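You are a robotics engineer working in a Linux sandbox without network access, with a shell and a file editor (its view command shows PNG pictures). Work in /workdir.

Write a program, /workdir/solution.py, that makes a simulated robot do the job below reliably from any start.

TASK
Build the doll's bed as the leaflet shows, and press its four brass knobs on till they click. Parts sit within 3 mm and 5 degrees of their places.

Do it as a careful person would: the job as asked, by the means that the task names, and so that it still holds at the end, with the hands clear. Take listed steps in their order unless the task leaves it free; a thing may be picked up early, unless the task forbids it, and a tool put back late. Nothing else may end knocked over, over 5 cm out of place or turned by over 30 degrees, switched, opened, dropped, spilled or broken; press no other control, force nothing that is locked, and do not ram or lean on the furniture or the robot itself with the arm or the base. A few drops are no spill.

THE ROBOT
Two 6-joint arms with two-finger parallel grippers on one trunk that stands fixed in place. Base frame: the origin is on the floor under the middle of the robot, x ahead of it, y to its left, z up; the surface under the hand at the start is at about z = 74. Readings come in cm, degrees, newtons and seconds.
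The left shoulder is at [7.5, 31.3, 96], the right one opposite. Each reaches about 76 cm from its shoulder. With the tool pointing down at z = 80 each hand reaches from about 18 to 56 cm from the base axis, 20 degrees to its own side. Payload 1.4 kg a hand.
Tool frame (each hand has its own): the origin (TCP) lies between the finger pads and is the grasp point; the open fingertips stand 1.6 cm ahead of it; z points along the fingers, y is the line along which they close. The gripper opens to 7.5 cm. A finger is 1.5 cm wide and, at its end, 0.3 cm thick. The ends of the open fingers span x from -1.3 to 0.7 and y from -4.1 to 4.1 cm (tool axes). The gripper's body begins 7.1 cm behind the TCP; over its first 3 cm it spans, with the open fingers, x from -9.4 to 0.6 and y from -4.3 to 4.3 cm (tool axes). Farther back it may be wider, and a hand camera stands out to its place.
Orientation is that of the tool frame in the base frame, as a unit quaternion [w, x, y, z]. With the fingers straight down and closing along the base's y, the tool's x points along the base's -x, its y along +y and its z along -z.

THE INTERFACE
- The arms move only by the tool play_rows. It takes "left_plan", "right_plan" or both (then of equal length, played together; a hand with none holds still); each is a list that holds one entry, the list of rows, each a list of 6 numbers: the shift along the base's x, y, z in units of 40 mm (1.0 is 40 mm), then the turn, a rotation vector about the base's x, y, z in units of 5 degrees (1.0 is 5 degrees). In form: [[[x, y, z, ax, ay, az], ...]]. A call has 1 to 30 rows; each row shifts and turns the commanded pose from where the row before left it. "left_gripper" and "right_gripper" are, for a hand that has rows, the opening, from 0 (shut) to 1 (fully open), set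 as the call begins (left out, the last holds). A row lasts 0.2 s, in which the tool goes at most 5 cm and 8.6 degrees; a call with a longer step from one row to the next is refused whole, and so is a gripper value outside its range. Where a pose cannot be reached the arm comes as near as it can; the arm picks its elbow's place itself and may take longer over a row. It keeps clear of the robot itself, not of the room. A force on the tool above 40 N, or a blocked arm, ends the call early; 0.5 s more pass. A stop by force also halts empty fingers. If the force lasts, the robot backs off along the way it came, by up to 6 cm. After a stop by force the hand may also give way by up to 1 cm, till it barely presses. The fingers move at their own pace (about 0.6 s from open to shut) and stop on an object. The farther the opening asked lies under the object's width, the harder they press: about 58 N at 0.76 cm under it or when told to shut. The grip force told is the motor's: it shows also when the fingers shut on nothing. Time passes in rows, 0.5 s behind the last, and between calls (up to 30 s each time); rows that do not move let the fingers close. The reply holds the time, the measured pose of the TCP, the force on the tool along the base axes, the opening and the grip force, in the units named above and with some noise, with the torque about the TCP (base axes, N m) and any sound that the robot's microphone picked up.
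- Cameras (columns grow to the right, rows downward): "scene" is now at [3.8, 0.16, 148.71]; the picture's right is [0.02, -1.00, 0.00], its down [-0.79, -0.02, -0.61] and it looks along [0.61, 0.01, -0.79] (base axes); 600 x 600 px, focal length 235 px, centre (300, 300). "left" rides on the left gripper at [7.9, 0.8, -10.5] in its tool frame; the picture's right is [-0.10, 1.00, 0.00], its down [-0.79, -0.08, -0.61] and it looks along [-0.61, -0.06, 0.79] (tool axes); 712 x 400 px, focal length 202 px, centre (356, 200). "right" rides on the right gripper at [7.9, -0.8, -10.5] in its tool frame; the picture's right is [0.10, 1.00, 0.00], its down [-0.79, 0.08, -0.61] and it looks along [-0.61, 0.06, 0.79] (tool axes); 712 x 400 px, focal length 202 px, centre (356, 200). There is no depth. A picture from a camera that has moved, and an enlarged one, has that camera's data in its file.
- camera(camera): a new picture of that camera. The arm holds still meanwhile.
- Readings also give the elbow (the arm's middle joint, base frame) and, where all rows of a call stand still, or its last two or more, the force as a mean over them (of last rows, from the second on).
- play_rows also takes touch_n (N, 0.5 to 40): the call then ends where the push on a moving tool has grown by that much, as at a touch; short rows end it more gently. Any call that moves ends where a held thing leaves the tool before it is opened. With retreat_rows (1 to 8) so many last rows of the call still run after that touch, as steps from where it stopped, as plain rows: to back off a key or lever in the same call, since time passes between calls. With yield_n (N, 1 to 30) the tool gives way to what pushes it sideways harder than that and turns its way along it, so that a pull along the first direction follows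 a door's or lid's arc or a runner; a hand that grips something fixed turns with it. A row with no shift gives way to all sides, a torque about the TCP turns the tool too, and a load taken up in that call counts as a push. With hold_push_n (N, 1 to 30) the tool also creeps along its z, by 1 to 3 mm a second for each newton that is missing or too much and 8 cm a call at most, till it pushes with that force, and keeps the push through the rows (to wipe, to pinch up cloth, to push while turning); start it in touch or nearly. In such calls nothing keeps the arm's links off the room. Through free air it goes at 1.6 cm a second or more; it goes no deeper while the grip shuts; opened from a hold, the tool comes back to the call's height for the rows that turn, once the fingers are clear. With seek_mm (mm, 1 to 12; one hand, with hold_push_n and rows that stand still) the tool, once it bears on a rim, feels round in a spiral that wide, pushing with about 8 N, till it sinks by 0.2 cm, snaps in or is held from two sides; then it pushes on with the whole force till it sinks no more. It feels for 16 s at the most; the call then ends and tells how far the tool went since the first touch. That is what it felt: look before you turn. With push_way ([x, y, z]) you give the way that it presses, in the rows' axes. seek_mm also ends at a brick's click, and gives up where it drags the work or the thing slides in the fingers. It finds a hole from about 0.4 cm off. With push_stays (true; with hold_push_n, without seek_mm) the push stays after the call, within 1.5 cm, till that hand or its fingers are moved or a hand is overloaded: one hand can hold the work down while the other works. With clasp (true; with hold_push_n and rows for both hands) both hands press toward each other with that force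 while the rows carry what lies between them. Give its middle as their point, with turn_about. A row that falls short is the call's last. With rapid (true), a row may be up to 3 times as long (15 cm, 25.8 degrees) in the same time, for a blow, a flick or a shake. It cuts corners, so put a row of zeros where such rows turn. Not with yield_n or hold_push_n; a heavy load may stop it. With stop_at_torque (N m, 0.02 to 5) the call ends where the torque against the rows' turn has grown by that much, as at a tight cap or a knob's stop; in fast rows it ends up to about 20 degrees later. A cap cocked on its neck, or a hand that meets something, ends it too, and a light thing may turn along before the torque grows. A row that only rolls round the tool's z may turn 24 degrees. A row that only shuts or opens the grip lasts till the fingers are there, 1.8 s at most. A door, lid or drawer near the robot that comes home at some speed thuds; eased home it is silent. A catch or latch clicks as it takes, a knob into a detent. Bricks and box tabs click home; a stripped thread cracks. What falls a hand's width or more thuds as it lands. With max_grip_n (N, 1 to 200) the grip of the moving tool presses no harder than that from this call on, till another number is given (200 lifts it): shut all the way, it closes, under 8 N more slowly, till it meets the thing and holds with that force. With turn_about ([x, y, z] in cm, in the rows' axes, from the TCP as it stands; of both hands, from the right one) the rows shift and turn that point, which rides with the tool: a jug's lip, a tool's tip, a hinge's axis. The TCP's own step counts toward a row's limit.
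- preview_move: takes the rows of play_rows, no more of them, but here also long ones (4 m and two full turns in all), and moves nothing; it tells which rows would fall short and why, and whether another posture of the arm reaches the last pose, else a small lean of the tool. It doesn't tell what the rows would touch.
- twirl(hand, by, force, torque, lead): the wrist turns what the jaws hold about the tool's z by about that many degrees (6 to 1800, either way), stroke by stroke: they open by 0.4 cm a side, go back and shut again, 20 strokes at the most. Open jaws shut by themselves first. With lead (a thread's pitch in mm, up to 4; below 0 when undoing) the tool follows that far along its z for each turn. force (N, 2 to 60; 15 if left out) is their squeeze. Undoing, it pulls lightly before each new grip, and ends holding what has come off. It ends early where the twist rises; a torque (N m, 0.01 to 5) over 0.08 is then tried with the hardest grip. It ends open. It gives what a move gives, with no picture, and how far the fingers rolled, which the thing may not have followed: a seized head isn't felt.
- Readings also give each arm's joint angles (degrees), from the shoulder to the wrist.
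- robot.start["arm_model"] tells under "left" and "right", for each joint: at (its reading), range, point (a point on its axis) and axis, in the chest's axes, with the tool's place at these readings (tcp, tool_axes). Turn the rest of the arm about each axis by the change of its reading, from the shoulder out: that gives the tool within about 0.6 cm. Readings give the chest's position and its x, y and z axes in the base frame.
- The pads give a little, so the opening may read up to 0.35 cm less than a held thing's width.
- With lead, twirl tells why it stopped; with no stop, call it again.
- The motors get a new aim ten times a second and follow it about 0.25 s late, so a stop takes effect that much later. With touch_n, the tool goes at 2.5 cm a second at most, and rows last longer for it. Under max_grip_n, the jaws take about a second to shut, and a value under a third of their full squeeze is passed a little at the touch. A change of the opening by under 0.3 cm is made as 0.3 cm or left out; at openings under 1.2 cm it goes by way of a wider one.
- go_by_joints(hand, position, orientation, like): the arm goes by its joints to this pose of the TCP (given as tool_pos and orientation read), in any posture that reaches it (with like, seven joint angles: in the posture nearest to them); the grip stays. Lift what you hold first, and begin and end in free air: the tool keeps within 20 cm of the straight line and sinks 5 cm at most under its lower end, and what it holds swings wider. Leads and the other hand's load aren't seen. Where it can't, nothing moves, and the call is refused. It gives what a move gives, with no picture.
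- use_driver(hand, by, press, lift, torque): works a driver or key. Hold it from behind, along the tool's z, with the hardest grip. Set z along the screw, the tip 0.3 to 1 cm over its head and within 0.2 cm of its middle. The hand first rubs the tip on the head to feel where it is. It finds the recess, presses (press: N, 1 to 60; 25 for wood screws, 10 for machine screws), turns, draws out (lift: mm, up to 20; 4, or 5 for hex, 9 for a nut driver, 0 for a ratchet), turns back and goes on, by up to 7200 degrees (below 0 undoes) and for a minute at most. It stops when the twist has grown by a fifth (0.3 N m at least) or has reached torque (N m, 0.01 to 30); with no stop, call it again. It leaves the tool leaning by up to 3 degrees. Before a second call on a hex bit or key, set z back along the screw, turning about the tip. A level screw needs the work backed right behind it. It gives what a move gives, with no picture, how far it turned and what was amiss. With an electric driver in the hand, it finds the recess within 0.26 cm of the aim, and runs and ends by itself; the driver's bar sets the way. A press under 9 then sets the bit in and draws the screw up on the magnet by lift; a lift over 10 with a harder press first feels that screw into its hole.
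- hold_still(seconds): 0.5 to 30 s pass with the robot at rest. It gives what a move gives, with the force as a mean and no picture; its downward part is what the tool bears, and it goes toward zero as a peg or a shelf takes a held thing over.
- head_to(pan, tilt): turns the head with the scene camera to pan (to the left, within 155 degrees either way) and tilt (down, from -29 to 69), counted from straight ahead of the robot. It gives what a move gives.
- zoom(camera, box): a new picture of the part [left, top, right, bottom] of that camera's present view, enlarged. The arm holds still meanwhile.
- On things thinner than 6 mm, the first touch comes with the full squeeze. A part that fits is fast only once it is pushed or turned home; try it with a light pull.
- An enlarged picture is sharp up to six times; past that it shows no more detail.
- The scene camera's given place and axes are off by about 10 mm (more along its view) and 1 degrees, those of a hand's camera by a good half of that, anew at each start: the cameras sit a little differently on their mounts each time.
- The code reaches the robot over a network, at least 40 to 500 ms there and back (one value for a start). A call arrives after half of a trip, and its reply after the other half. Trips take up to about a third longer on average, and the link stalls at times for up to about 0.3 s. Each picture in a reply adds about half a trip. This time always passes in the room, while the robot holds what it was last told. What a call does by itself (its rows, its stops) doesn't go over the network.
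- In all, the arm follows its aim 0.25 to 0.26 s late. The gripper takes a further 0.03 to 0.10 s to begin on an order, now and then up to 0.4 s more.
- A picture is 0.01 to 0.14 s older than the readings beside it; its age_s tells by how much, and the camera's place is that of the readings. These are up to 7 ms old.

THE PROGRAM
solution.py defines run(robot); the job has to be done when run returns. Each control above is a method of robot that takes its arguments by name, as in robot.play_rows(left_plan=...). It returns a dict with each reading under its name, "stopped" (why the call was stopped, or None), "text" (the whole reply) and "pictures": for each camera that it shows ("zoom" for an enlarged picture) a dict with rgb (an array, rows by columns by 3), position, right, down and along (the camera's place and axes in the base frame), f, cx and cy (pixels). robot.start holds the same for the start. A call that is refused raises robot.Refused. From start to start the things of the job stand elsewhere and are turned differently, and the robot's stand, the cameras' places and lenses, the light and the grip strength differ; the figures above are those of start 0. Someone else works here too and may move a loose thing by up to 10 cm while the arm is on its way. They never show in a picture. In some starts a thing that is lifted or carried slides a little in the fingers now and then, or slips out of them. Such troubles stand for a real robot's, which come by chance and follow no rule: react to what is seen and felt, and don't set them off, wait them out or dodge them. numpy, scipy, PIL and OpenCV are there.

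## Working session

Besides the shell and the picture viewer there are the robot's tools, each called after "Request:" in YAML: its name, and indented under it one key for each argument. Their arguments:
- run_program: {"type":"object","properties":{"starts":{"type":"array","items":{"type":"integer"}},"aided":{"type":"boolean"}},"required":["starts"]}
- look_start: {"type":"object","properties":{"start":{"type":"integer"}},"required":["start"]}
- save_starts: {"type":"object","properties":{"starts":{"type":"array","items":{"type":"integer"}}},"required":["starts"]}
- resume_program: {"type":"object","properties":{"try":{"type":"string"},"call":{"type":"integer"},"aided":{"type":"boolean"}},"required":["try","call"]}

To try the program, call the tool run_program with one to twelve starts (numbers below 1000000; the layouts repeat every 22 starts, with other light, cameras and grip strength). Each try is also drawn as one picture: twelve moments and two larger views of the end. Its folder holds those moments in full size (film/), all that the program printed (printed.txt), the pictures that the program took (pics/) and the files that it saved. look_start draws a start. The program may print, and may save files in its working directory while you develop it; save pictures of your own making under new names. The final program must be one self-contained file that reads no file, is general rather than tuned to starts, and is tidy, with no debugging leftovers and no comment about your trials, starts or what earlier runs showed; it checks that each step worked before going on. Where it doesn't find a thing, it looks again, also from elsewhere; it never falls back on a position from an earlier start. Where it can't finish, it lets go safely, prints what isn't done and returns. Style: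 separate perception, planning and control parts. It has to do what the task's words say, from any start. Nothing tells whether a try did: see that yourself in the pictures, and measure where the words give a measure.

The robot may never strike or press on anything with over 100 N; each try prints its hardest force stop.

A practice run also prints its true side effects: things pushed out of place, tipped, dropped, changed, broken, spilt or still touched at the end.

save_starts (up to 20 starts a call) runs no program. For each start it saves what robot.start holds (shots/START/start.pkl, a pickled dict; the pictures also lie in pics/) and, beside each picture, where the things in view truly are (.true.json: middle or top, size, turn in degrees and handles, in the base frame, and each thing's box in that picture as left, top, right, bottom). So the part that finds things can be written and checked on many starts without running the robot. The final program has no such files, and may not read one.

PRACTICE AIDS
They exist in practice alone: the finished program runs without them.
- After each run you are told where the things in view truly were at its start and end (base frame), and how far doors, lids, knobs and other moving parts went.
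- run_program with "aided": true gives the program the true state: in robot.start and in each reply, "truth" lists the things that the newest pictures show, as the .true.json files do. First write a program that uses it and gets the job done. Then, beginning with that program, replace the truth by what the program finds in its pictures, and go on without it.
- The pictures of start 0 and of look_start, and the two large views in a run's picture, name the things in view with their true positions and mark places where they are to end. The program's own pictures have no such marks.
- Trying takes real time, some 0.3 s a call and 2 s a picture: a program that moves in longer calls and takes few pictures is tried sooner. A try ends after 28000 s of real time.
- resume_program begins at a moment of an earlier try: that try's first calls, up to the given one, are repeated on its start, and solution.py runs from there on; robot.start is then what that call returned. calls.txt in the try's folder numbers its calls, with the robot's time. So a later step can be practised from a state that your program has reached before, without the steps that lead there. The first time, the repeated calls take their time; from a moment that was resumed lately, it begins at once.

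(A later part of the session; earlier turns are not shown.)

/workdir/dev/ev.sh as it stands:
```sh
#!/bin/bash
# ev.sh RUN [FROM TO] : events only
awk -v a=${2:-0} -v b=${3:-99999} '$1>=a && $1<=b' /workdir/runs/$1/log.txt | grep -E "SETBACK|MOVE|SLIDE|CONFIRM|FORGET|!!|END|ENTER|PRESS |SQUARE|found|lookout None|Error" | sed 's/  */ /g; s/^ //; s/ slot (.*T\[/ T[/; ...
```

Request:
run_program:
  starts: [132,133,134,135,136,137,138,139,140,141,142,147]

```text
start 132: the program ran to its end; ended at 1418 s after 978 calls; force stops 0; side effects: none; picture: runs/045_start132/film.png
truly, at the start (base frame, cm): short bed end middle [53.3, -15.5, 81.5], turned 13.0 degrees; side rail middle [47.5, 20.5, 76.4], turned 0.0 degrees; side rail middle [47.5, 25.2, 76.4], turned 0.0 degrees; bed slat middle [36.5, 39.1, 75.6], turned -90.0 degrees; bed slat middle [39.7, 36.0, 75.6], turned -90.0 degrees; bed slat middle [45.3, 42.6, 75.6], turned -89.0 degrees; bed slat middle [57.4, 34.8, 75.6], turned -9.0 degrees; bed slat middle [59.9, 45.9, 75.0], turned -176.0 degrees; tall heart panel middle [48.5, -36.0, 81.0], turned -90.0 degrees; short heart panel middle [48.5, -31.0, 78.5], turned -90.0 degrees; bed knob middle [45.7, -14.6, 76.0], turned -1.0 degrees; bed knob middle [34.6, -20.9, 76.0], turned 122.0 degrees; bed knob middle [37.4, -5.6, 76.0], turned -112.0 degrees; bed knob middle [44.5, -46.8, 75.4], turned -81.0 degrees; panel holder middle [48.5, -33.5, 76.3], turned -90.0 degrees; green felt board middle [49.0, 0.0, 74.4], turned -90.0 degrees
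truly, at the end (base frame, cm): short bed end middle [41.5, -15.4, 81.5], turned 91.0 degrees; side rail middle [35.6, -2.0, 80.9], turned -90.0 degrees; side rail middle [47.2, -1.9, 80.9], turned 90.0 degrees; bed slat middle [41.3, 2.9, 82.0], turned 1.0 degrees; bed slat middle [41.4, -6.7, 82.0], turned -179.0 degrees; bed slat middle [41.3, 7.7, 82.0], turned -179.0 degrees; bed slat middle [41.5, -11.5, 82.0], turned 1.0 degrees; bed slat middle [41.4, -1.9, 82.0], turned -179.0 degrees; tall heart panel middle [41.3, 11.5, 87.9], turned -89.0 degrees; short heart panel middle [41.6, -15.4, 85.4], turned -89.0 degrees; bed knob middle [32.8, 11.5, 92.8], turned 162.0 degrees; bed knob middle [50.0, -15.3, 88.8], turned -157.0 degrees; bed knob middle [49.8, 11.6, 92.8], turned -159.0 degrees; bed knob middle [33.0, -15.5, 88.8], turned 94.0 degrees
undone [] calls 978 pics 475 real 2747 cpu 217

start 133: the program ran to its end; ended at 1260 s after 925 calls; force stops 0; side effects: none; picture: runs/045_start133/film.png
truly, at the start (base frame, cm): short bed end middle [60.4, -25.1, 81.5], turned -85.0 degrees; side rail middle [52.5, 15.5, 76.4], turned 0.0 degrees; side rail middle [52.5, 20.2, 76.4], turned 0.0 degrees; bed slat middle [37.3, 31.8, 75.6], turned -112.0 degrees; bed slat middle [44.7, 31.0, 75.6], turned -90.0 degrees; bed slat middle [49.9, 31.0, 75.6], turned -90.0 degrees; bed slat middle [55.1, 31.0, 75.6], turned -90.0 degrees; bed slat middle [67.7, 29.1, 75.6], turned 85.0 degrees; tall heart panel middle [53.5, -41.0, 81.0], turned -90.0 degrees; short heart panel middle [53.5, -36.0, 78.5], turned -90.0 degrees; bed knob middle [41.4, -14.7, 76.0], turned 25.0 degrees; bed knob middle [34.4, -41.1, 75.1], turned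 84.0 degrees; bed knob middle [56.9, -16.8, 76.0], turned 53.0 degrees; bed knob middle [44.5, -28.5, 76.0], turned 48.0 degrees; panel holder middle [53.5, -38.5, 76.3], turned -90.0 degrees
truly, at the end (base frame, cm): short bed end middle [46.3, -18.9, 81.5], turned -90.0 degrees; side rail middle [40.5, -5.4, 80.9], turned -90.0 degrees; side rail middle [52.1, -5.4, 80.9], turned 90.0 degrees; bed slat middle [46.3, 4.2, 82.0], turned 180.0 degrees; bed slat middle [46.3, -15.0, 82.0], turned 180.0 degrees; bed slat middle [46.3, -0.6, 82.0], turned 180.0 degrees; bed slat middle [46.2, -10.2, 82.0], turned -180.0 degrees; bed slat middle [46.3, -5.4, 82.0], turned 0.0 degrees; tall heart panel middle [46.3, 8.1, 87.9], turned -90.0 degrees; short heart panel middle [46.3, -19.0, 85.4], turned -90.0 degrees; bed knob middle [54.8, -18.9, 88.8], turned -142.0 degrees; bed knob middle [37.8, -18.9, 88.8], turned -131.0 degrees; bed knob middle [54.8, 8.1, 92.8], turned 165.0 degrees; bed knob middle [37.8, 8.1, 92.8], turned 161.0 degrees
undone [] calls 925 pics 440 real 2066 cpu 219

start 134: the program ran to its end; ended at 1529 s after 1040 calls; force stops 0; side effects: none; picture: runs/045_start134/film.png
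truly, at the start (base frame, cm): short bed end middle [60.2, -22.0, 81.5], turned 5.0 degrees; side rail middle [52.5, 15.5, 76.4], turned 0.0 degrees; side rail middle [52.5, 20.2, 76.4], turned 0.0 degrees; bed slat middle [39.5, 31.0, 75.6], turned -90.0 degrees; bed slat middle [48.2, 40.8, 74.7], turned 176.0 degrees; bed slat middle [49.9, 31.0, 75.6], turned -90.0 degrees; bed slat middle [55.1, 31.0, 75.6], turned -90.0 degrees; bed slat middle [68.2, 34.7, 75.6], turned -23.0 degrees; tall heart panel middle [53.5, -41.0, 81.0], turned -90.0 degrees; short heart panel middle [53.5, -36.0, 78.5], turned -90.0 degrees; bed knob middle [41.0, 9.0, 76.0], turned 104.0 degrees; bed knob middle [39.9, -16.2, 76.0], turned 84.0 degrees; bed knob middle [50.9, -3.3, 76.0], turned -44.0 degrees; bed knob middle [37.9, -12.0, 76.0], turned -18.0 degrees; green felt board middle [54.0, -5.0, 74.4], turned -90.0 degrees; tall bed end middle [61.0, 8.5, 83.5], turned -90.0 degrees
truly, at the end (base frame, cm): short bed end middle [46.2, -22.0, 81.5], turned 90.0 degrees; side rail middle [52.1, -8.5, 80.9], turned 90.0 degrees; side rail middle [40.5, -8.5, 80.9], turned -90.0 degrees; bed slat middle [46.3, 1.1, 82.0], turned -180.0 degrees; bed slat middle [46.3, -8.5, 82.0], turned -180.0 degrees; bed slat middle [46.2, -18.1, 82.0], turned 180.0 degrees; bed slat middle [46.3, -3.7, 82.0], turned -180.0 degrees; bed slat middle [46.2, -13.3, 82.0], turned 0.0 degrees; tall heart panel middle [46.3, 5.0, 87.9], turned -90.0 degrees; short heart panel middle [46.3, -22.0, 85.4], turned -90.0 degrees; bed knob middle [37.8, 5.1, 92.8], turned 147.0 degrees; bed knob middle [54.8, 5.0, 92.8], turned 40.0 degrees; bed knob middle [37.7, -22.0, 88.8], turned 135.0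 degrees; bed knob middle [54.7, -22.0, 88.8], turned -137.0 degrees
undone [] calls 1040 pics 513 real 2414 cpu 231

start 135: the program ran to its end; ended at 1308 s after 960 calls; force stops 0; side effects: none; picture: runs/045_start135/film.png
truly, at the start (base frame, cm): short bed end middle [56.2, -9.0, 81.5], turned 179.0 degrees; side rail middle [52.5, 25.5, 76.4], turned 0.0 degrees; side rail middle [52.5, 30.2, 76.4], turned 0.0 degrees; bed slat middle [36.9, 46.6, 75.6], turned -91.0 degrees; bed slat middle [44.8, 8.6, 75.6], turned -78.0 degrees; bed slat middle [56.2, 10.3, 75.6], turned 153.0 degrees; bed slat middle [58.0, 40.7, 75.6], turned 76.0 degrees; bed slat middle [68.1, 40.3, 75.6], turned -50.0 degrees; tall heart panel middle [53.5, -31.0, 81.0], turned -90.0 degrees; short heart panel middle [53.5, -26.0, 78.5], turned -90.0 degrees; bed knob middle [45.0, -11.4, 76.0], turned 76.0 degrees; bed knob middle [38.3, -8.5, 76.0], turned -92.0 degrees; bed knob middle [40.8, -33.7, 76.0], turned -62.0 degrees; bed knob middle [49.8, -36.2, 76.0], turned -149.0 degrees; panel holder middle [53.5, -28.5, 76.3], turned -90.0 degrees
truly, at the end (base frame, cm): short bed end middle [46.6, -14.6, 81.5], turned -89.0 degrees; side rail middle [40.7, -1.2, 80.9], turned -90.0 degrees; side rail middle [52.3, -1.1, 80.9], turned 90.0 degrees; bed slat middle [46.5, -5.9, 82.0], turned -179.0 degrees; bed slat middle [46.6, -10.7, 82.0], turned 1.0 degrees; bed slat middle [46.5, 8.5, 82.0], turned -179.0 degrees; bed slat middle [46.4, 3.7, 82.0], turned 1.0 degrees; bed slat middle [46.5, -1.1, 82.0], turned 1.0 degrees; tall heart panel middle [46.5, 12.3, 87.9], turned -89.0 degrees; short heart panel middle [46.6, -14.5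, 85.4], turned -89.0 degrees; bed knob middle [55.1, -14.5, 88.8], turned -108.0 degrees; bed knob middle [55.0, 12.4, 92.8], turned -81.0 degrees; bed knob middle [38.0, 12.3, 92.8], turned 158.0 degrees; bed knob middle [38.1, -14.7, 88.8], turned 178.0 degrees
undone [] calls 960 pics 479 real 2228 cpu 220

start 136: the program ran to its end; ended at 1286 s after 937 calls; force stops 0; side effects: none; picture: runs/045_start136/film.png
truly, at the start (base frame, cm): short bed end middle [39.7, -21.5, 81.5], turned 15.0 degrees; side rail middle [47.5, 10.5, 76.4], turned 0.0 degrees; side rail middle [47.5, 15.2, 76.4], turned 0.0 degrees; bed slat middle [36.4, 32.2, 75.6], turned 82.0 degrees; bed slat middle [36.6, 2.2, 75.6], turned -140.0 degrees; bed slat middle [42.0, 30.9, 75.6], turned -96.0 degrees; bed slat middle [63.1, 25.9, 75.6], turned -128.0 degrees; bed slat middle [55.3, 26.0, 75.6], turned -90.0 degrees; tall heart panel middle [48.5, -46.0, 81.0], turned -90.0 degrees; short heart panel middle [48.5, -41.0, 78.5], turned -90.0 degrees; bed knob middle [33.6, -50.8, 76.0], turned -90.0 degrees; bed knob middle [37.7, -55.9, 75.1], turned 76.0 degrees; bed knob middle [28.8, -17.1, 75.1], turned 173.0 degrees; bed knob middle [31.6, -27.8, 76.0], turned -25.0 degrees; green felt board middle [49.0, -10.0, 74.4], turned -90.0 degrees; tall bed end middle [56.0, 3.5, 83.5], turned -90.0 degrees
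truly, at the end (base frame, cm): short bed end middle [41.1, -25.4, 81.5], turned 90.0 degrees; side rail middle [46.9, -11.9, 80.9], turned 90.0 degrees; side rail middle [35.3, -11.9, 80.9], turned -90.0 degrees; bed slat middle [41.2, -21.5, 82.0], turned 0.0 degrees; bed slat middle [41.0, -2.3, 82.0], turned -180.0 degrees; bed slat middle [41.1, -7.1, 82.0], turned -180.0 degrees; bed slat middle [41.1, -11.9, 82.0], turned -180.0 degrees; bed slat middle [41.1, -16.7, 82.0], turned 0.0 degrees; tall heart panel middle [41.0, 1.5, 87.9], turned -90.0 degrees; short heart panel middle [41.2, -25.4, 85.4], turned -90.0 degrees; bed knob middle [49.6, 1.6, 92.8], turned -60.0 degrees; bed knob middle [32.6, 1.5, 92.8], turned -136.0 degrees; bed knob middle [49.6, -25.4, 88.8], turned 135.0 degrees; bed knob middle [32.6, -25.4, 88.8], turned -71.0 degrees
undone [] calls 937 pics 476 real 2135 cpu 233

start 137: the program ran to its end; ended at 1249 s after 887 calls; force stops 0; side effects: none; picture: runs/045_start137/film.png
truly, at the start (base frame, cm): short bed end middle [48.9, 0.0, 81.5], turned 10.0 degrees; side rail middle [49.6, 34.5, 76.4], turned -177.0 degrees; side rail middle [47.5, 40.2, 76.4], turned 0.0 degrees; bed slat middle [34.3, 56.3, 75.6], turned 89.0 degrees; bed slat middle [39.7, 51.0, 75.6], turned -90.0 degrees; bed slat middle [34.5, 24.4, 75.6], turned 100.0 degrees; bed slat middle [50.1, 51.0, 75.6], turned -90.0 degrees; tall heart panel middle [48.5, -21.0, 81.0], turned -90.0 degrees; short heart panel middle [48.5, -16.0, 78.5], turned -90.0 degrees; bed knob middle [41.2, 1.1, 76.0], turned 51.0 degrees; bed knob middle [58.7, -0.7, 76.0], turned -164.0 degrees; bed knob middle [34.8, 9.1, 76.0], turned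 -169.0 degrees; bed knob middle [43.3, -31.1, 75.1], turned -12.0 degrees; panel holder middle [48.5, -18.5, 76.3], turned -90.0 degrees; tall bed end middle [56.0, 28.5, 83.5], turned -90.0 degrees; green felt board middle [49.0, 15.0, 74.4], turned -90.0 degrees
truly, at the end (base frame, cm): short bed end middle [41.2, -7.7, 81.5], turned 90.0 degrees; side rail middle [47.1, 5.8, 80.9], turned 90.0 degrees; side rail middle [35.4, 5.8, 80.9], turned -90.0 degrees; bed slat middle [41.3, 15.4, 82.0], turned 0.0 degrees; bed slat middle [41.2, -3.8, 82.0], turned 180.0 degrees; bed slat middle [41.2, 10.7, 82.0], turned 180.0 degrees; bed slat middle [41.2, 1.0, 82.0], turned 180.0 degrees; bed slat middle [41.3, 5.8, 82.0], turned 0.0 degrees; tall heart panel middle [41.3, 19.3, 87.9], turned -90.0 degrees; short heart panel middle [41.2, -7.7, 85.4], turned -90.0 degrees; bed knob middle [49.7, -7.7, 88.8], turned -166.0 degrees; bed knob middle [32.8, 19.3, 92.8], turned 165.0 degrees; bed knob middle [49.8, 19.3, 92.8], turned -50.0 degrees; bed knob middle [32.7, -7.6, 88.8], turned -91.0 degrees; tall bed end middle [41.3, 19.3, 83.5], turned -90.0 degrees
undone [] calls 887 pics 439 real 1961 cpu 202

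start 138: the program ran to its end; ended at 1447 s after 1048 calls; force stops 0; side effects: none; picture: runs/045_start138/film.png
truly, at the start (base frame, cm): short bed end middle [52.6, 1.7, 81.5], turned 136.0 degrees; side rail middle [60.3, 49.5, 76.4], turned 89.0 degrees; side rail middle [47.5, 30.2, 76.4], turned 0.0 degrees; bed slat middle [48.6, 47.9, 75.6], turned 119.0 degrees; bed slat middle [39.7, 41.0, 75.6], turned -90.0 degrees; bed slat middle [46.0, 25.0, 75.6], turned -172.0 degrees; bed slat middle [29.7, 14.7, 74.7], turned 92.0 degrees; bed slat middle [55.3, 41.0, 75.6], turned -90.0 degrees; tall heart panel middle [48.5, -31.0, 81.0], turned -90.0 degrees; short heart panel middle [48.5, -26.0, 78.5], turned -90.0 degrees; bed knob middle [31.3, -20.8, 76.0], turned -22.0 degrees; bed knob middle [48.2, -10.2, 76.0], turned -86.0 degrees; bed knob middle [34.5, -13.7, 76.0], turned 74.0 degrees; bed knob middle [29.5, -32.4, 75.1], turned 127.0 degrees; panel holder middle [48.5, -28.5, 76.3], turned -90.0 degrees; tall bed end middle [56.0, 18.5, 83.5], turned -90.0 degrees
truly, at the end (base frame, cm): short bed end middle [41.9, -10.4, 81.5], turned 91.0 degrees; side rail middle [36.0, 3.1, 80.9], turned 90.0 degrees; side rail middle [47.6, 3.2, 80.9], turned -90.0 degrees; bed slat middle [41.7, 3.2, 82.0], turned -179.0 degrees; bed slat middle [41.8, 12.8, 82.0], turned -179.0 degrees; bed slat middle [41.7, 7.9, 82.0], turned -179.0 degrees; bed slat middle [41.9, -6.4, 82.0], turned -179.0 degrees; bed slat middle [41.8, -1.6, 82.0], turned -179.0 degrees; tall heart panel middle [41.7, 16.6, 87.9], turned -89.0 degrees; short heart panel middle [41.8, -10.3, 85.4], turned -89.0 degrees; bed knob middle [12.1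, -20.2, 5.7], turned -115.0 degrees; bed knob middle [50.4, -10.3, 88.8], turned -35.0 degrees; bed knob middle [50.2, 16.7, 92.8], turned 175.0 degrees; bed knob middle [33.2, 16.5, 92.8], turned -177.0 degrees; tall bed end middle [41.7, 16.6, 83.5], turned -89.0 degrees
undone ["the near knob of the short end isn't in"] calls 1048 pics 538 real 2379 cpu 253

start 139: the program ran to its end; ended at 1530 s after 900 calls; force stops 0; side effects: none; picture: runs/045_start139/film.png
truly, at the start (base frame, cm): short bed end middle [50.0, -21.5, 81.5], turned -90.0 degrees; side rail middle [51.3, -3.8, 76.4], turned -131.0 degrees; side rail middle [51.7, 24.9, 76.4], turned 7.0 degrees; bed slat middle [34.2, 4.9, 75.6], turned 63.0 degrees; bed slat middle [63.2, 37.8, 75.6], turned 93.0 degrees; bed slat middle [35.7, 39.3, 75.6], turned 64.0 degrees; bed slat middle [42.7, 19.5, 75.6], turned -177.0 degrees; bed slat middle [55.3, 36.0, 75.6], turned -90.0 degrees; tall heart panel middle [48.5, -36.0, 81.0], turned -90.0 degrees; short heart panel middle [48.5, -31.0, 78.5], turned -90.0 degrees; bed knob middle [29.4, -20.3, 75.1], turned 12.0 degrees; bed knob middle [29.0, -43.0, 75.1], turned 137.0 degrees; bed knob middle [37.0, -14.5, 76.0], turned -150.0 degrees; bed knob middle [50.8, -47.7, 75.1], turned -106.0 degrees; tall bed end middle [56.0, 13.5, 83.5], turned -90.0 degrees; panel holder middle [48.5, -33.5, 76.3], turned -90.0 degrees
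truly, at the end (base frame, cm): short bed end middle [41.3, -19.6, 81.5], turned -90.0 degrees; side rail middle [47.2, -6.1, 80.9], turned -90.0 degrees; side rail middle [35.5, -6.1, 80.9], turned -90.0 degrees; bed slat middle [41.3, 3.5, 82.0], turned -180.0 degrees; bed slat middle [41.3, -6.1, 82.0], turned 0.0 degrees; bed slat middle [41.3, -10.9, 82.0], turned 0.0 degrees; bed slat middle [41.3, -15.7, 82.0], turned -180.0 degrees; bed slat middle [41.3, -1.3, 82.0], turned -180.0 degrees; tall heart panel middle [41.3, 7.4, 87.9], turned -90.0 degrees; short heart panel middle [41.4, -19.5, 85.4], turned -90.0 degrees; bed knob middle [29.4, -20.3, 75.1], turned 12.0 degrees; bed knob middle [49.8, 7.4, 92.8], turned -80.0 degrees; bed knob middle [49.8, -19.6, 88.8], turned -136.0 degrees; bed knob middle [32.8, 7.3, 92.8], turned 33.0 degrees
undone ["the near knob of the short end isn't in"] calls 900 pics 475 real 2296 cpu 223

start 140: the program ran to its end; ended at 1408 s after 1007 calls; force stops 0; side effects: none; picture: runs/045_start140/film.png
truly, at the start (base frame, cm): short bed end middle [49.0, -35.7, 81.5], turned -164.0 degrees; side rail middle [47.5, -16.9, 76.4], turned -15.0 degrees; side rail middle [47.5, 5.2, 76.4], turned 0.0 degrees; bed slat middle [32.2, 25.8, 75.4], turned -118.0 degrees; bed slat middle [37.2, -3.5, 75.6], turned -161.0 degrees; bed slat middle [44.6, 17.5, 75.6], turned 95.0 degrees; bed slat middle [53.6, 17.6, 75.6], turned 75.0 degrees; bed slat middle [61.0, 16.6, 75.6], turned 98.0 degrees; tall heart panel middle [48.5, -56.0, 81.0], turned -90.0 degrees; short heart panel middle [48.5, -51.0, 78.5], turned -90.0 degrees; bed knob middle [29.3, -21.5, 75.1], turned 100.0 degrees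; bed knob middle [38.9, -34.2, 76.0], turned 47.0 degrees; bed knob middle [35.7, -27.4, 76.0], turned 23.0 degrees; green felt board middle [49.0, -20.0, 74.4], turned -90.0 degrees; tall bed end middle [56.0, -6.5, 83.5], turned -90.0 degrees; panel holder middle [48.5, -53.5, 76.3], turned -90.0 degrees
truly, at the end (base frame, cm): short bed end middle [41.4, -30.8, 81.5], turned -91.0 degrees; side rail middle [47.3, -17.4, 80.9], turned 90.0 degrees; side rail middle [35.6, -17.3, 80.9], turned 90.0 degrees; bed slat middle [41.4, -12.6, 82.0], turned 180.0 degrees; bed slat middle [41.3, -27.0, 82.0], turned 180.0 degrees; bed slat middle [41.5, -7.7, 82.0], turned 180.0 degrees; bed slat middle [41.3, -22.2, 82.0], turned 179.0 degrees; bed slat middle [41.3, -17.3, 82.0], turned 180.0 degrees; tall heart panel middle [41.5, -3.9, 87.9], turned -90.0 degrees; short heart panel middle [41.3, -30.8, 85.4], turned -91.0 degrees; bed knob middle [50.0, -3.9, 92.8], turned -160.0 degrees; bed knob middle [33.0, -3.8, 92.8], turned 160.0 degrees; bed knob middle [49.9, -30.9, 88.8], turned 78.0 degrees; bed knob middle [32.9, -30.8, 88.8], turned -170.0 degrees
undone [] calls 1007 pics 517 real 2433 cpu 244

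start 141: the program ran to its end; ended at 1279 s after 959 calls; force stops 0; side effects: none; picture: runs/045_start141/film.png
truly, at the start (base frame, cm): short bed end middle [50.6, -16.2, 81.5], turned -105.0 degrees; side rail middle [52.5, 25.5, 76.4], turned 0.0 degrees; side rail middle [52.5, 30.2, 76.4], turned 0.0 degrees; bed slat middle [39.5, 41.0, 75.6], turned -90.0 degrees; bed slat middle [44.7, 41.0, 75.6], turned -90.0 degrees; bed slat middle [42.8, 16.0, 75.6], turned 174.0 degrees; bed slat middle [55.1, 41.0, 75.6], turned -90.0 degrees; bed slat middle [65.5, 48.4, 75.6], turned 44.0 degrees; tall heart panel middle [53.5, -31.0, 81.0], turned -90.0 degrees; short heart panel middle [53.5, -26.0, 78.5], turned -90.0 degrees; bed knob middle [53.8, -1.1, 76.0], turned 159.0 degrees; bed knob middle [40.0, 8.3, 76.0], turned -7.0 degrees; bed knob middle [42.1, -29.1, 76.0], turned -62.0 degrees; bed knob middle [48.6, -40.8, 75.1], turned -115.0 degrees; panel holder middle [53.5, -28.5, 76.3], turned -90.0 degrees
truly, at the end (base frame, cm): short bed end middle [46.0, -15.0, 81.5], turned -90.0 degrees; side rail middle [40.3, -1.4, 80.9], turned -91.0 degrees; side rail middle [52.0, -1.5, 80.9], turned 89.0 degrees; bed slat middle [46.3, 8.2, 82.0], turned 180.0 degrees; bed slat middle [46.1, -11.0, 82.0], turned 180.0 degrees; bed slat middle [46.2, 3.4, 82.0], turned 180.0 degrees; bed slat middle [46.0, -6.3, 82.0], turned 180.0 degrees; bed slat middle [46.2, -1.5, 82.0], turned 0.0 degrees; tall heart panel middle [46.3, 12.0, 87.9], turned -90.0 degrees; short heart panel middle [46.0, -14.9, 85.4], turned -90.0 degrees; bed knob middle [37.8, 12.1, 92.8], turned -134.0 degrees; bed knob middle [54.8, 11.9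, 92.8], turned -129.0 degrees; bed knob middle [37.5, -14.9, 88.8], turned 99.0 degrees; bed knob middle [54.5, -15.0, 88.8], turned -72.0 degrees
undone [] calls 959 pics 475 real 2134 cpu 219

start 142: the program ran to its end; ended at 1437 s after 1006 calls; force stops 0; side effects: none; picture: runs/045_start142/film.png
truly, at the start (base frame, cm): short bed end middle [43.7, -10.5, 81.5], turned 112.0 degrees; side rail middle [47.5, 10.5, 76.4], turned 0.0 degrees; side rail middle [54.8, 16.1, 76.4], turned -3.0 degrees; bed slat middle [29.1, 34.1, 75.0], turned 82.0 degrees; bed slat middle [39.7, 26.0, 75.6], turned -90.0 degrees; bed slat middle [62.4, 31.3, 75.6], turned -102.0 degrees; bed slat middle [50.1, 26.0, 75.6], turned -90.0 degrees; bed slat middle [45.8, 27.2, 75.6], turned -93.0 degrees; tall heart panel middle [48.5, -46.0, 81.0], turned -90.0 degrees; short heart panel middle [48.5, -41.0, 78.5], turned -90.0 degrees; bed knob middle [29.7, -34.4, 75.3], turned -137.0 degrees; bed knob middle [61.8, -27.6, 76.0], turned 177.0 degrees; bed knob middle [29.6, -7.1, 75.1], turned -101.0 degrees; bed knob middle [29.7, -15.6, 75.1], turned 115.0 degrees; panel holder middle [48.5, -43.5, 76.3], turned -90.0 degrees; tall bed end middle [56.0, 3.5, 83.5], turned -90.0 degrees
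truly, at the end (base frame, cm): short bed end middle [41.9, -25.4, 81.5], turned 91.0 degrees; side rail middle [47.5, -11.8, 80.9], turned 91.0 degrees; side rail middle [35.8, -12.1, 80.9], turned -89.0 degrees; bed slat middle [41.7, -16.8, 82.0], turned -179.0 degrees; bed slat middle [41.4, -2.3, 82.0], turned 2.0 degrees; bed slat middle [41.7, -11.9, 82.0], turned -179.0 degrees; bed slat middle [41.8, -21.5, 82.0], turned 1.0 degrees; bed slat middle [41.5, -7.2, 82.0], turned 2.0 degrees; tall heart panel middle [41.3, 1.5, 87.9], turned -89.0 degrees; short heart panel middle [42.0, -25.4, 85.4], turned -89.0 degrees; bed knob middle [50.4, -25.2, 88.8], turned -125.0 degrees; bed knob middle [32.9, 1.3, 92.8], turned 131.0 degrees; bed knob middle [29.6, -7.1, 75.1], turned -100.0 degrees; bed knob middle [49.8, 1.7, 92.8], turned 118.0 degrees; tall bed end middle [41.3, 1.5, 83.5], turned -89.0 degrees; green felt board middle [49.0, -10.0, 74.4], turned -90.0 degrees
undone ["the near knob of the short end isn't in"] calls 1006 pics 493 real 2373 cpu 250

start 147: the program ran to its end; ended at 1500 s after 802 calls; force stops 0; side effects: none; picture: runs/045_start147/film.png
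truly, at the start (base frame, cm): short bed end middle [50.0, -31.5, 81.5], turned -90.0 degrees; side rail middle [47.5, 10.5, 76.4], turned 0.0 degrees; side rail middle [52.2, -12.6, 76.4], turned 2.0 degrees; bed slat middle [29.1, 15.7, 74.7], turned -90.0 degrees; bed slat middle [46.1, 33.2, 75.6], turned -159.0 degrees; bed slat middle [47.0, -1.9, 75.6], turned -176.0 degrees; bed slat middle [64.9, 27.5, 75.6], turned -108.0 degrees; bed slat middle [32.9, 32.4, 75.6], turned -114.0 degrees; tall heart panel middle [48.5, -46.0, 81.0], turned -90.0 degrees; short heart panel middle [48.5, -41.0, 78.5], turned -90.0 degrees; bed knob middle [46.6, -24.0, 76.0], turned -39.0 degrees; bed knob middle [38.0, -50.3, 76.0], turned -81.0 degrees; bed knob middle [45.7, -19.1, 76.0], turned 25.0 degrees; bed knob middle [38.7, -23.6, 76.0], turned -21.0 degrees; panel holder middle [48.5, -43.5, 76.3], turned -90.0 degrees; tall bed end middle [56.0, 3.5, 83.5], turned -90.0 degrees
truly, at the end (base frame, cm): short bed end middle [41.0, -27.0, 81.5], turned -90.0 degrees; side rail middle [35.2, -13.5, 80.9], turned 90.0 degrees; side rail middle [46.8, -13.5, 80.9], turned 90.0 degrees; bed slat middle [41.1, -23.1, 82.0], turned 0.0 degrees; bed slat middle [41.0, -8.7, 82.0], turned -180.0 degrees; bed slat middle [41.0, -3.9, 82.0], turned -180.0 degrees; bed slat middle [41.1, -13.5, 82.0], turned -180.0 degrees; bed slat middle [40.9, -18.3, 82.0], turned -180.0 degrees; tall heart panel middle [41.0, -0.1, 87.9], turned -90.0 degrees; short heart panel middle [41.0, -26.9, 85.4], turned -90.0 degrees; bed knob middle [32.5, -27.0, 88.8], turned -104.0 degrees; bed knob middle [49.5, -27.0, 88.8], turned -137.0 degrees; bed knob middle [49.5, 0.0, 92.8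], turned -137.0 degrees; bed knob middle [32.5, 0.0, 92.8], turned -89.0 degrees
undone [] calls 802 pics 410 real 2221 cpu 198
```

```bash
cd /workdir; for s in 138 139 142; do echo "== $s"; bash dev/ev.sh 045_start$s 0 2000 200 | grep -a -i "knob\|SETBACK\|END\|site\|found" | cut -c1-330; done
```

```text
== 138
8 found ['tall end(55.8,18.3 y-0.1)', 'short end(52.3,1.5 y45.9)', 'tall panel(48.1,-31.1,75.5 y179.9)', 'short panel(48.1,-26.1,75.5 y-0.2)', 'slat(39.5,40.9 y89.7)', 'slat(45.8,24.9 y7.9)', 'slat(48
41 MOVE knob (34.2,-14.0,76.0 y2.5 t89.7) -> park (34.9,-27.7,76.2 y31.9 t90.0) right cost 4.1 lean 1
53 MOVE knob (48.2,-10.0,76.0 y161.8 t89.2) -> park (38.3,-20.2,76.2 y104.6 t90.0) right cost 6.9 rough True lean 1
66 MOVE tall end (56.0,18.8 y0.2) -> tall end (41.1,16.3 y-0.1) left cost 1.4 lean 15
96 CONFIRM True tall end (41.4,16.3 y-0.3) slot (41.1,16.3 y-0.1) 
96 MOVE short end (52.4,1.4 y45.9) -> short end (41.3,-10.6 y-0.3) right cost 1.5 lean 15
131 CONFIRM True short end (41.3,-10.5 y-0.5) slot (41.2,-10.5 y-0.4) 
277 SQUARE short end right -0.2
325 CONFIRM True short end (41.6,-10.4 y0.3) slot (41.5,-10.3 y0.2) 
469 SETBACK something keeps the fingers from the slat
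676 MOVE knob (35.2,-27.9,76.0 y-14.1 t90.0) -> far knob of the tall end (50.0,16.6,93.1 y30.4) right cost 1.5 lean 30
T 727 CONFIRM True far knob of the tall end (50.0,16.4,93.2 y0.4 t0.7) slot (50.0,16.4,93.1 y0.4) 
747 MOVE knob (38.4,-20.0,76.0 y-105.4 t90.0) -> far knob of the short end (50.1,-10.5,89.1 y-89.5) right cost 1.2 lean 30
T 784 CONFIRM True far knob of the short end (50.1,-10.4,89.2 y0.4 t0.3) slot (50.1,-10.4,89.1 y0.4) 
801 MOVE knob (29.4,-33.1,74.8 y51.2 t88.9) -> park (32.9,-34.5,76.2 y3.4 t90.0) right cost 9.7 rough True lean 12
824 MOVE knob (32.9,-34.5,76.0 y165.0 t90.0) -> near knob of the tall end (33.0,16.8,93.1 y45.2) right cost 1.2 lean 15
T 872 CONFIRM True near knob of the tall end (33.0,16.4,93.2 y0.6 t1.0) slot (32.9,16.4,93.1 y0.6) 
888 FORGET knob (30.5,-21.5 y-87.3 t91.7)
903 SETBACK no knob was within reach
923 SETBACK no knob was within reach
944 SETBACK no knob was within reach
964 SETBACK no knob was within reach
985 SETBACK no knob was within reach
1006 SETBACK no knob was within reach
1026 SETBACK no knob was within reach
1046 SETBACK no knob was within reach
1048 END undone ["the near knob of the short end isn't in"]
== 139
8 found ['tall end(55.0,14.5 y-0.0)', 'short end(49.0,-20.4 y-0.0)', 'tall panel(47.5,-34.9,75.5 y-179.9)', 'short panel(47.4,-29.9,75.5 y-0.0)', 'slat(33.1,5.9 y62.7)', 'slat(34.9,40.3,74.7 y63.5 t6.
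32 MOVE knob (36.3,-13.1,76.0 y113.7 t84.9) -> park (32.9,-35.9,76.2 y172.8 t90.0) right cost 3.4 lean 5
48 MOVE tall end (55.1,14.7 y-0.7) -> tall end (40.3,8.0 y-0.0) left cost 1.4 lean 15
77 CONFIRM True tall end (40.4,8.0 y0.1) slot (40.3,8.0 y-0.0) 
77 MOVE short end (49.0,-20.6 y0.0) -> short end (40.5,-18.9 y0.1) right cost 1.1 lean 0
120 CONFIRM True short end (40.4,-18.7 y-0.0) slot (40.5,-18.7 y0.0) 
220 SQUARE short end right 0.2
260 CONFIRM True short end (40.2,-18.6 y-0.1) slot (40.2,-18.5 y-0.2) 
472 SQUARE short end right -0.2
511 CONFIRM True short end (40.3,-18.5 y0.1) slot (40.4,-18.5 y0.1) 
552 SQUARE short end right -0.2
568 CONFIRM True short end (40.3,-18.5 y-0.1) slot (40.3,-18.4 y-0.0) 
631 MOVE knob (27.8,-42.1,75.1 y-42.9 t88.0) -> far knob of the tall end (48.9,8.5,93.1 y30.0) right cost 1.8 lean 28
T 679 CONFIRM True far knob of the tall end (48.8,8.5,93.2 y0.1 t0.2) slot (48.9,8.5,93.1 y0.1) 
700 MOVE knob (32.8,-35.5,76.0 y-24.7 t90.0) -> far knob of the short end (48.9,-18.5,89.1 y30.1) right cost 0.8 lean 30
T 744 CONFIRM True far knob of the short end (48.8,-18.5,89.2 y-0.0 t0.4) slot (48.9,-18.5,89.1 y-0.0) 
766 MOVE knob (50.0,-46.8,75.1 y74.2 t89.3) -> park (32.4,-36.5,76.2 y-122.2 t90.0) right cost 4.0 lean 16
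777 MOVE knob (32.4,-36.5,76.0 y39.4 t90.0) -> near knob of the tall end (31.9,8.5,93.1 y60.3) right cost 0.7 lean 30
T 813 CONFIRM True near knob of the tall end (31.8,8.4,93.2 y0.5 t0.2) slot (31.8,8.4,93.1 y0.5) 
831 FORGET knob (28.3,-19.4,74.4 y-78.5 t92.0)
835 found ['knob(28.7,-19.2 y102.3 t87.1)']
835 SETBACK no knob was within reach
840 FORGET knob (28.7,-19.2 y102.3 t87.1)
844 found ['knob(28.1,-19.8,74.6 y-59.8 t92.2)']
844 SETBACK no knob was within reach
849 FORGET knob (28.1,-19.8,74.6 y-59.8 t92.2)
853 found ['knob(28.1,-19.5,74.8 y-52.7 t93.4)']
853 SETBACK no knob was within reach
858 FORGET knob (28.1,-19.5,74.8 y-52.7 t93.4)
862 found ['knob(28.0,-19.2,75.1 y-83.6 t94.4)']
862 SETBACK no knob was within reach
867 FORGET knob (28.1,-19.3,75.1 y-79.6 t94.4)
872 found ['knob(28.6,-19.0,75.0 y103.4 t93.4)']
872 SETBACK no knob was within reach
877 FORGET knob (28.6,-19.0,75.0 y103.4 t93.4)
881 found ['knob(28.0,-19.6,74.7 y-71.2 t84.7)']
881 SETBACK no knob was within reach
886 FORGET knob (28.2,-19.4,74.7 y-78.4 t84.7)
890 found ['knob(28.0,-19.0,74.8 y-101.7 t79.3)']
890 SETBACK no knob was within reach
895 FORGET knob (28.0,-19.0,74.8 y-101.7 t79.3)
899 found ['knob(28.1,-19.6,74.8 y-49.2 t89.7)']
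899 SETBACK no knob was within reach
900 END undone ["the near knob of the short end isn't in"]
== 142
8 found ['tall end(55.6,3.0 y-0.1)', 'short end(43.3,-10.9 y22.0)', 'tall panel(47.9,-46.4,75.5 y180.0)', 'short panel(48.0,-41.4,75.5 y-0.1)', 'slat(62.0,30.8 y78.1)', 'slat(45.4,26.7 y86.3)', 'slat(
17 MOVE short end (43.3,-10.7 y21.7) -> park (40.0,-18.2,75.1 y92.1) right cost 4.1 lean 0
28 MOVE knob (29.2,-16.2,74.6 y26.1 t88.8) -> park (33.5,17.8,76.2 y-18.1 t90.0) left cost 12.1 rough True lean 2
49 MOVE knob (29.5,-35.1,75.1 y86.9 t58.9) -> park (32.3,-46.2,76.2 y53.9 t90.0) right cost 10.0 rough True lean 17
66 MOVE knob (61.3,-27.8,76.0 y160.7 t87.6) -> park (34.3,-35.8,76.2 y63.9 t90.0) right cost 7.0 rough True lean 30
69 MOVE knob (61.3,-27.7,76.0 y176.0 t90.4) -> park (34.1,-37.6,76.2 y47.5 t90.0) right cost 6.8 rough True lean 30
80 MOVE tall end (55.6,3.2 y0.0) -> tall end (41.0,1.0 y-0.1) left cost 2.1 lean 30
109 CONFIRM True tall end (41.0,1.0 y0.2) slot (41.0,1.0 y-0.1) 
109 MOVE short end (40.2,-17.5 y-87.0) -> short end (41.1,-25.9 y0.2) right cost 1.1 lean 0
146 CONFIRM True short end (41.2,-25.8 y0.4) slot (41.2,-25.8 y0.3) 
705 SQUARE short end right -0.3
747 CONFIRM True short end (41.4,-25.8 y1.2) slot (41.5,-25.8 y1.2) 
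792 MOVE knob (32.9,17.1,76.0 y166.0 t90.0) -> far knob of the tall end (49.4,1.3,93.1 y-28.8) left cost 1.0 lean 30
T 836 CONFIRM True far knob of the tall end (49.4,1.2,93.2 y1.2 t1.3) slot (49.5,1.3,93.1 y1.2) 
858 MOVE knob (30.7,-47.7,76.0 y-145.8 t90.0) -> far knob of the short end (50.0,-25.7,89.1 y-103.7) right cost 2.6 lean 30
T 894 CONFIRM True far knob of the short end (49.9,-25.7,89.1 y1.1 t0.3) slot (50.0,-25.7,89.1 y1.1) 
914 MOVE knob (34.6,-37.4,76.0 y-130.2 t90.0) -> near knob of the tall end (32.4,0.9,93.1 y151.3) right cost 1.8 lean 45
T 965 CONFIRM True near knob of the tall end (32.4,0.7,93.2 y1.3 t0.6) slot (32.4,0.8,93.1 y1.3) 
984 FORGET knob (29.6,-7.5,74.7 y83.6 t82.6)
986 found ['knob(29.5,-7.5,75.1 y95.1 t76.0)']
986 SETBACK no knob was within reach
991 MOVE knob (29.5,-7.5,75.1 y105.9 t76.0) -> park (36.1,23.9,76.2 y-23.1 t90.0) left cost 10.3 rough True lean 17
995 FORGET knob (29.5,-7.5,75.0 y83.7 t85.3)
997 found ['knob(29.5,-7.6,75.1 y90.2 t78.9)']
997 SETBACK no knob was within reach
1002 MOVE knob (29.5,-7.5,75.1 y85.9 t78.9) -> park (33.7,-42.5,76.2 y139.0 t90.0) right cost 9.8 rough True lean 20
1006 FORGET knob (29.4,-7.5 y83.5 t86.1)
1006 SETBACK no way is clear
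1006 SETBACK no way is clear
1006 SETBACK no way is clear
1006 SETBACK no way is clear
1006 SETBACK no way is clear
1006 SETBACK no way is clear
1006 SETBACK no way is clear
1006 END undone ["the near knob of the short end isn't in"]
```

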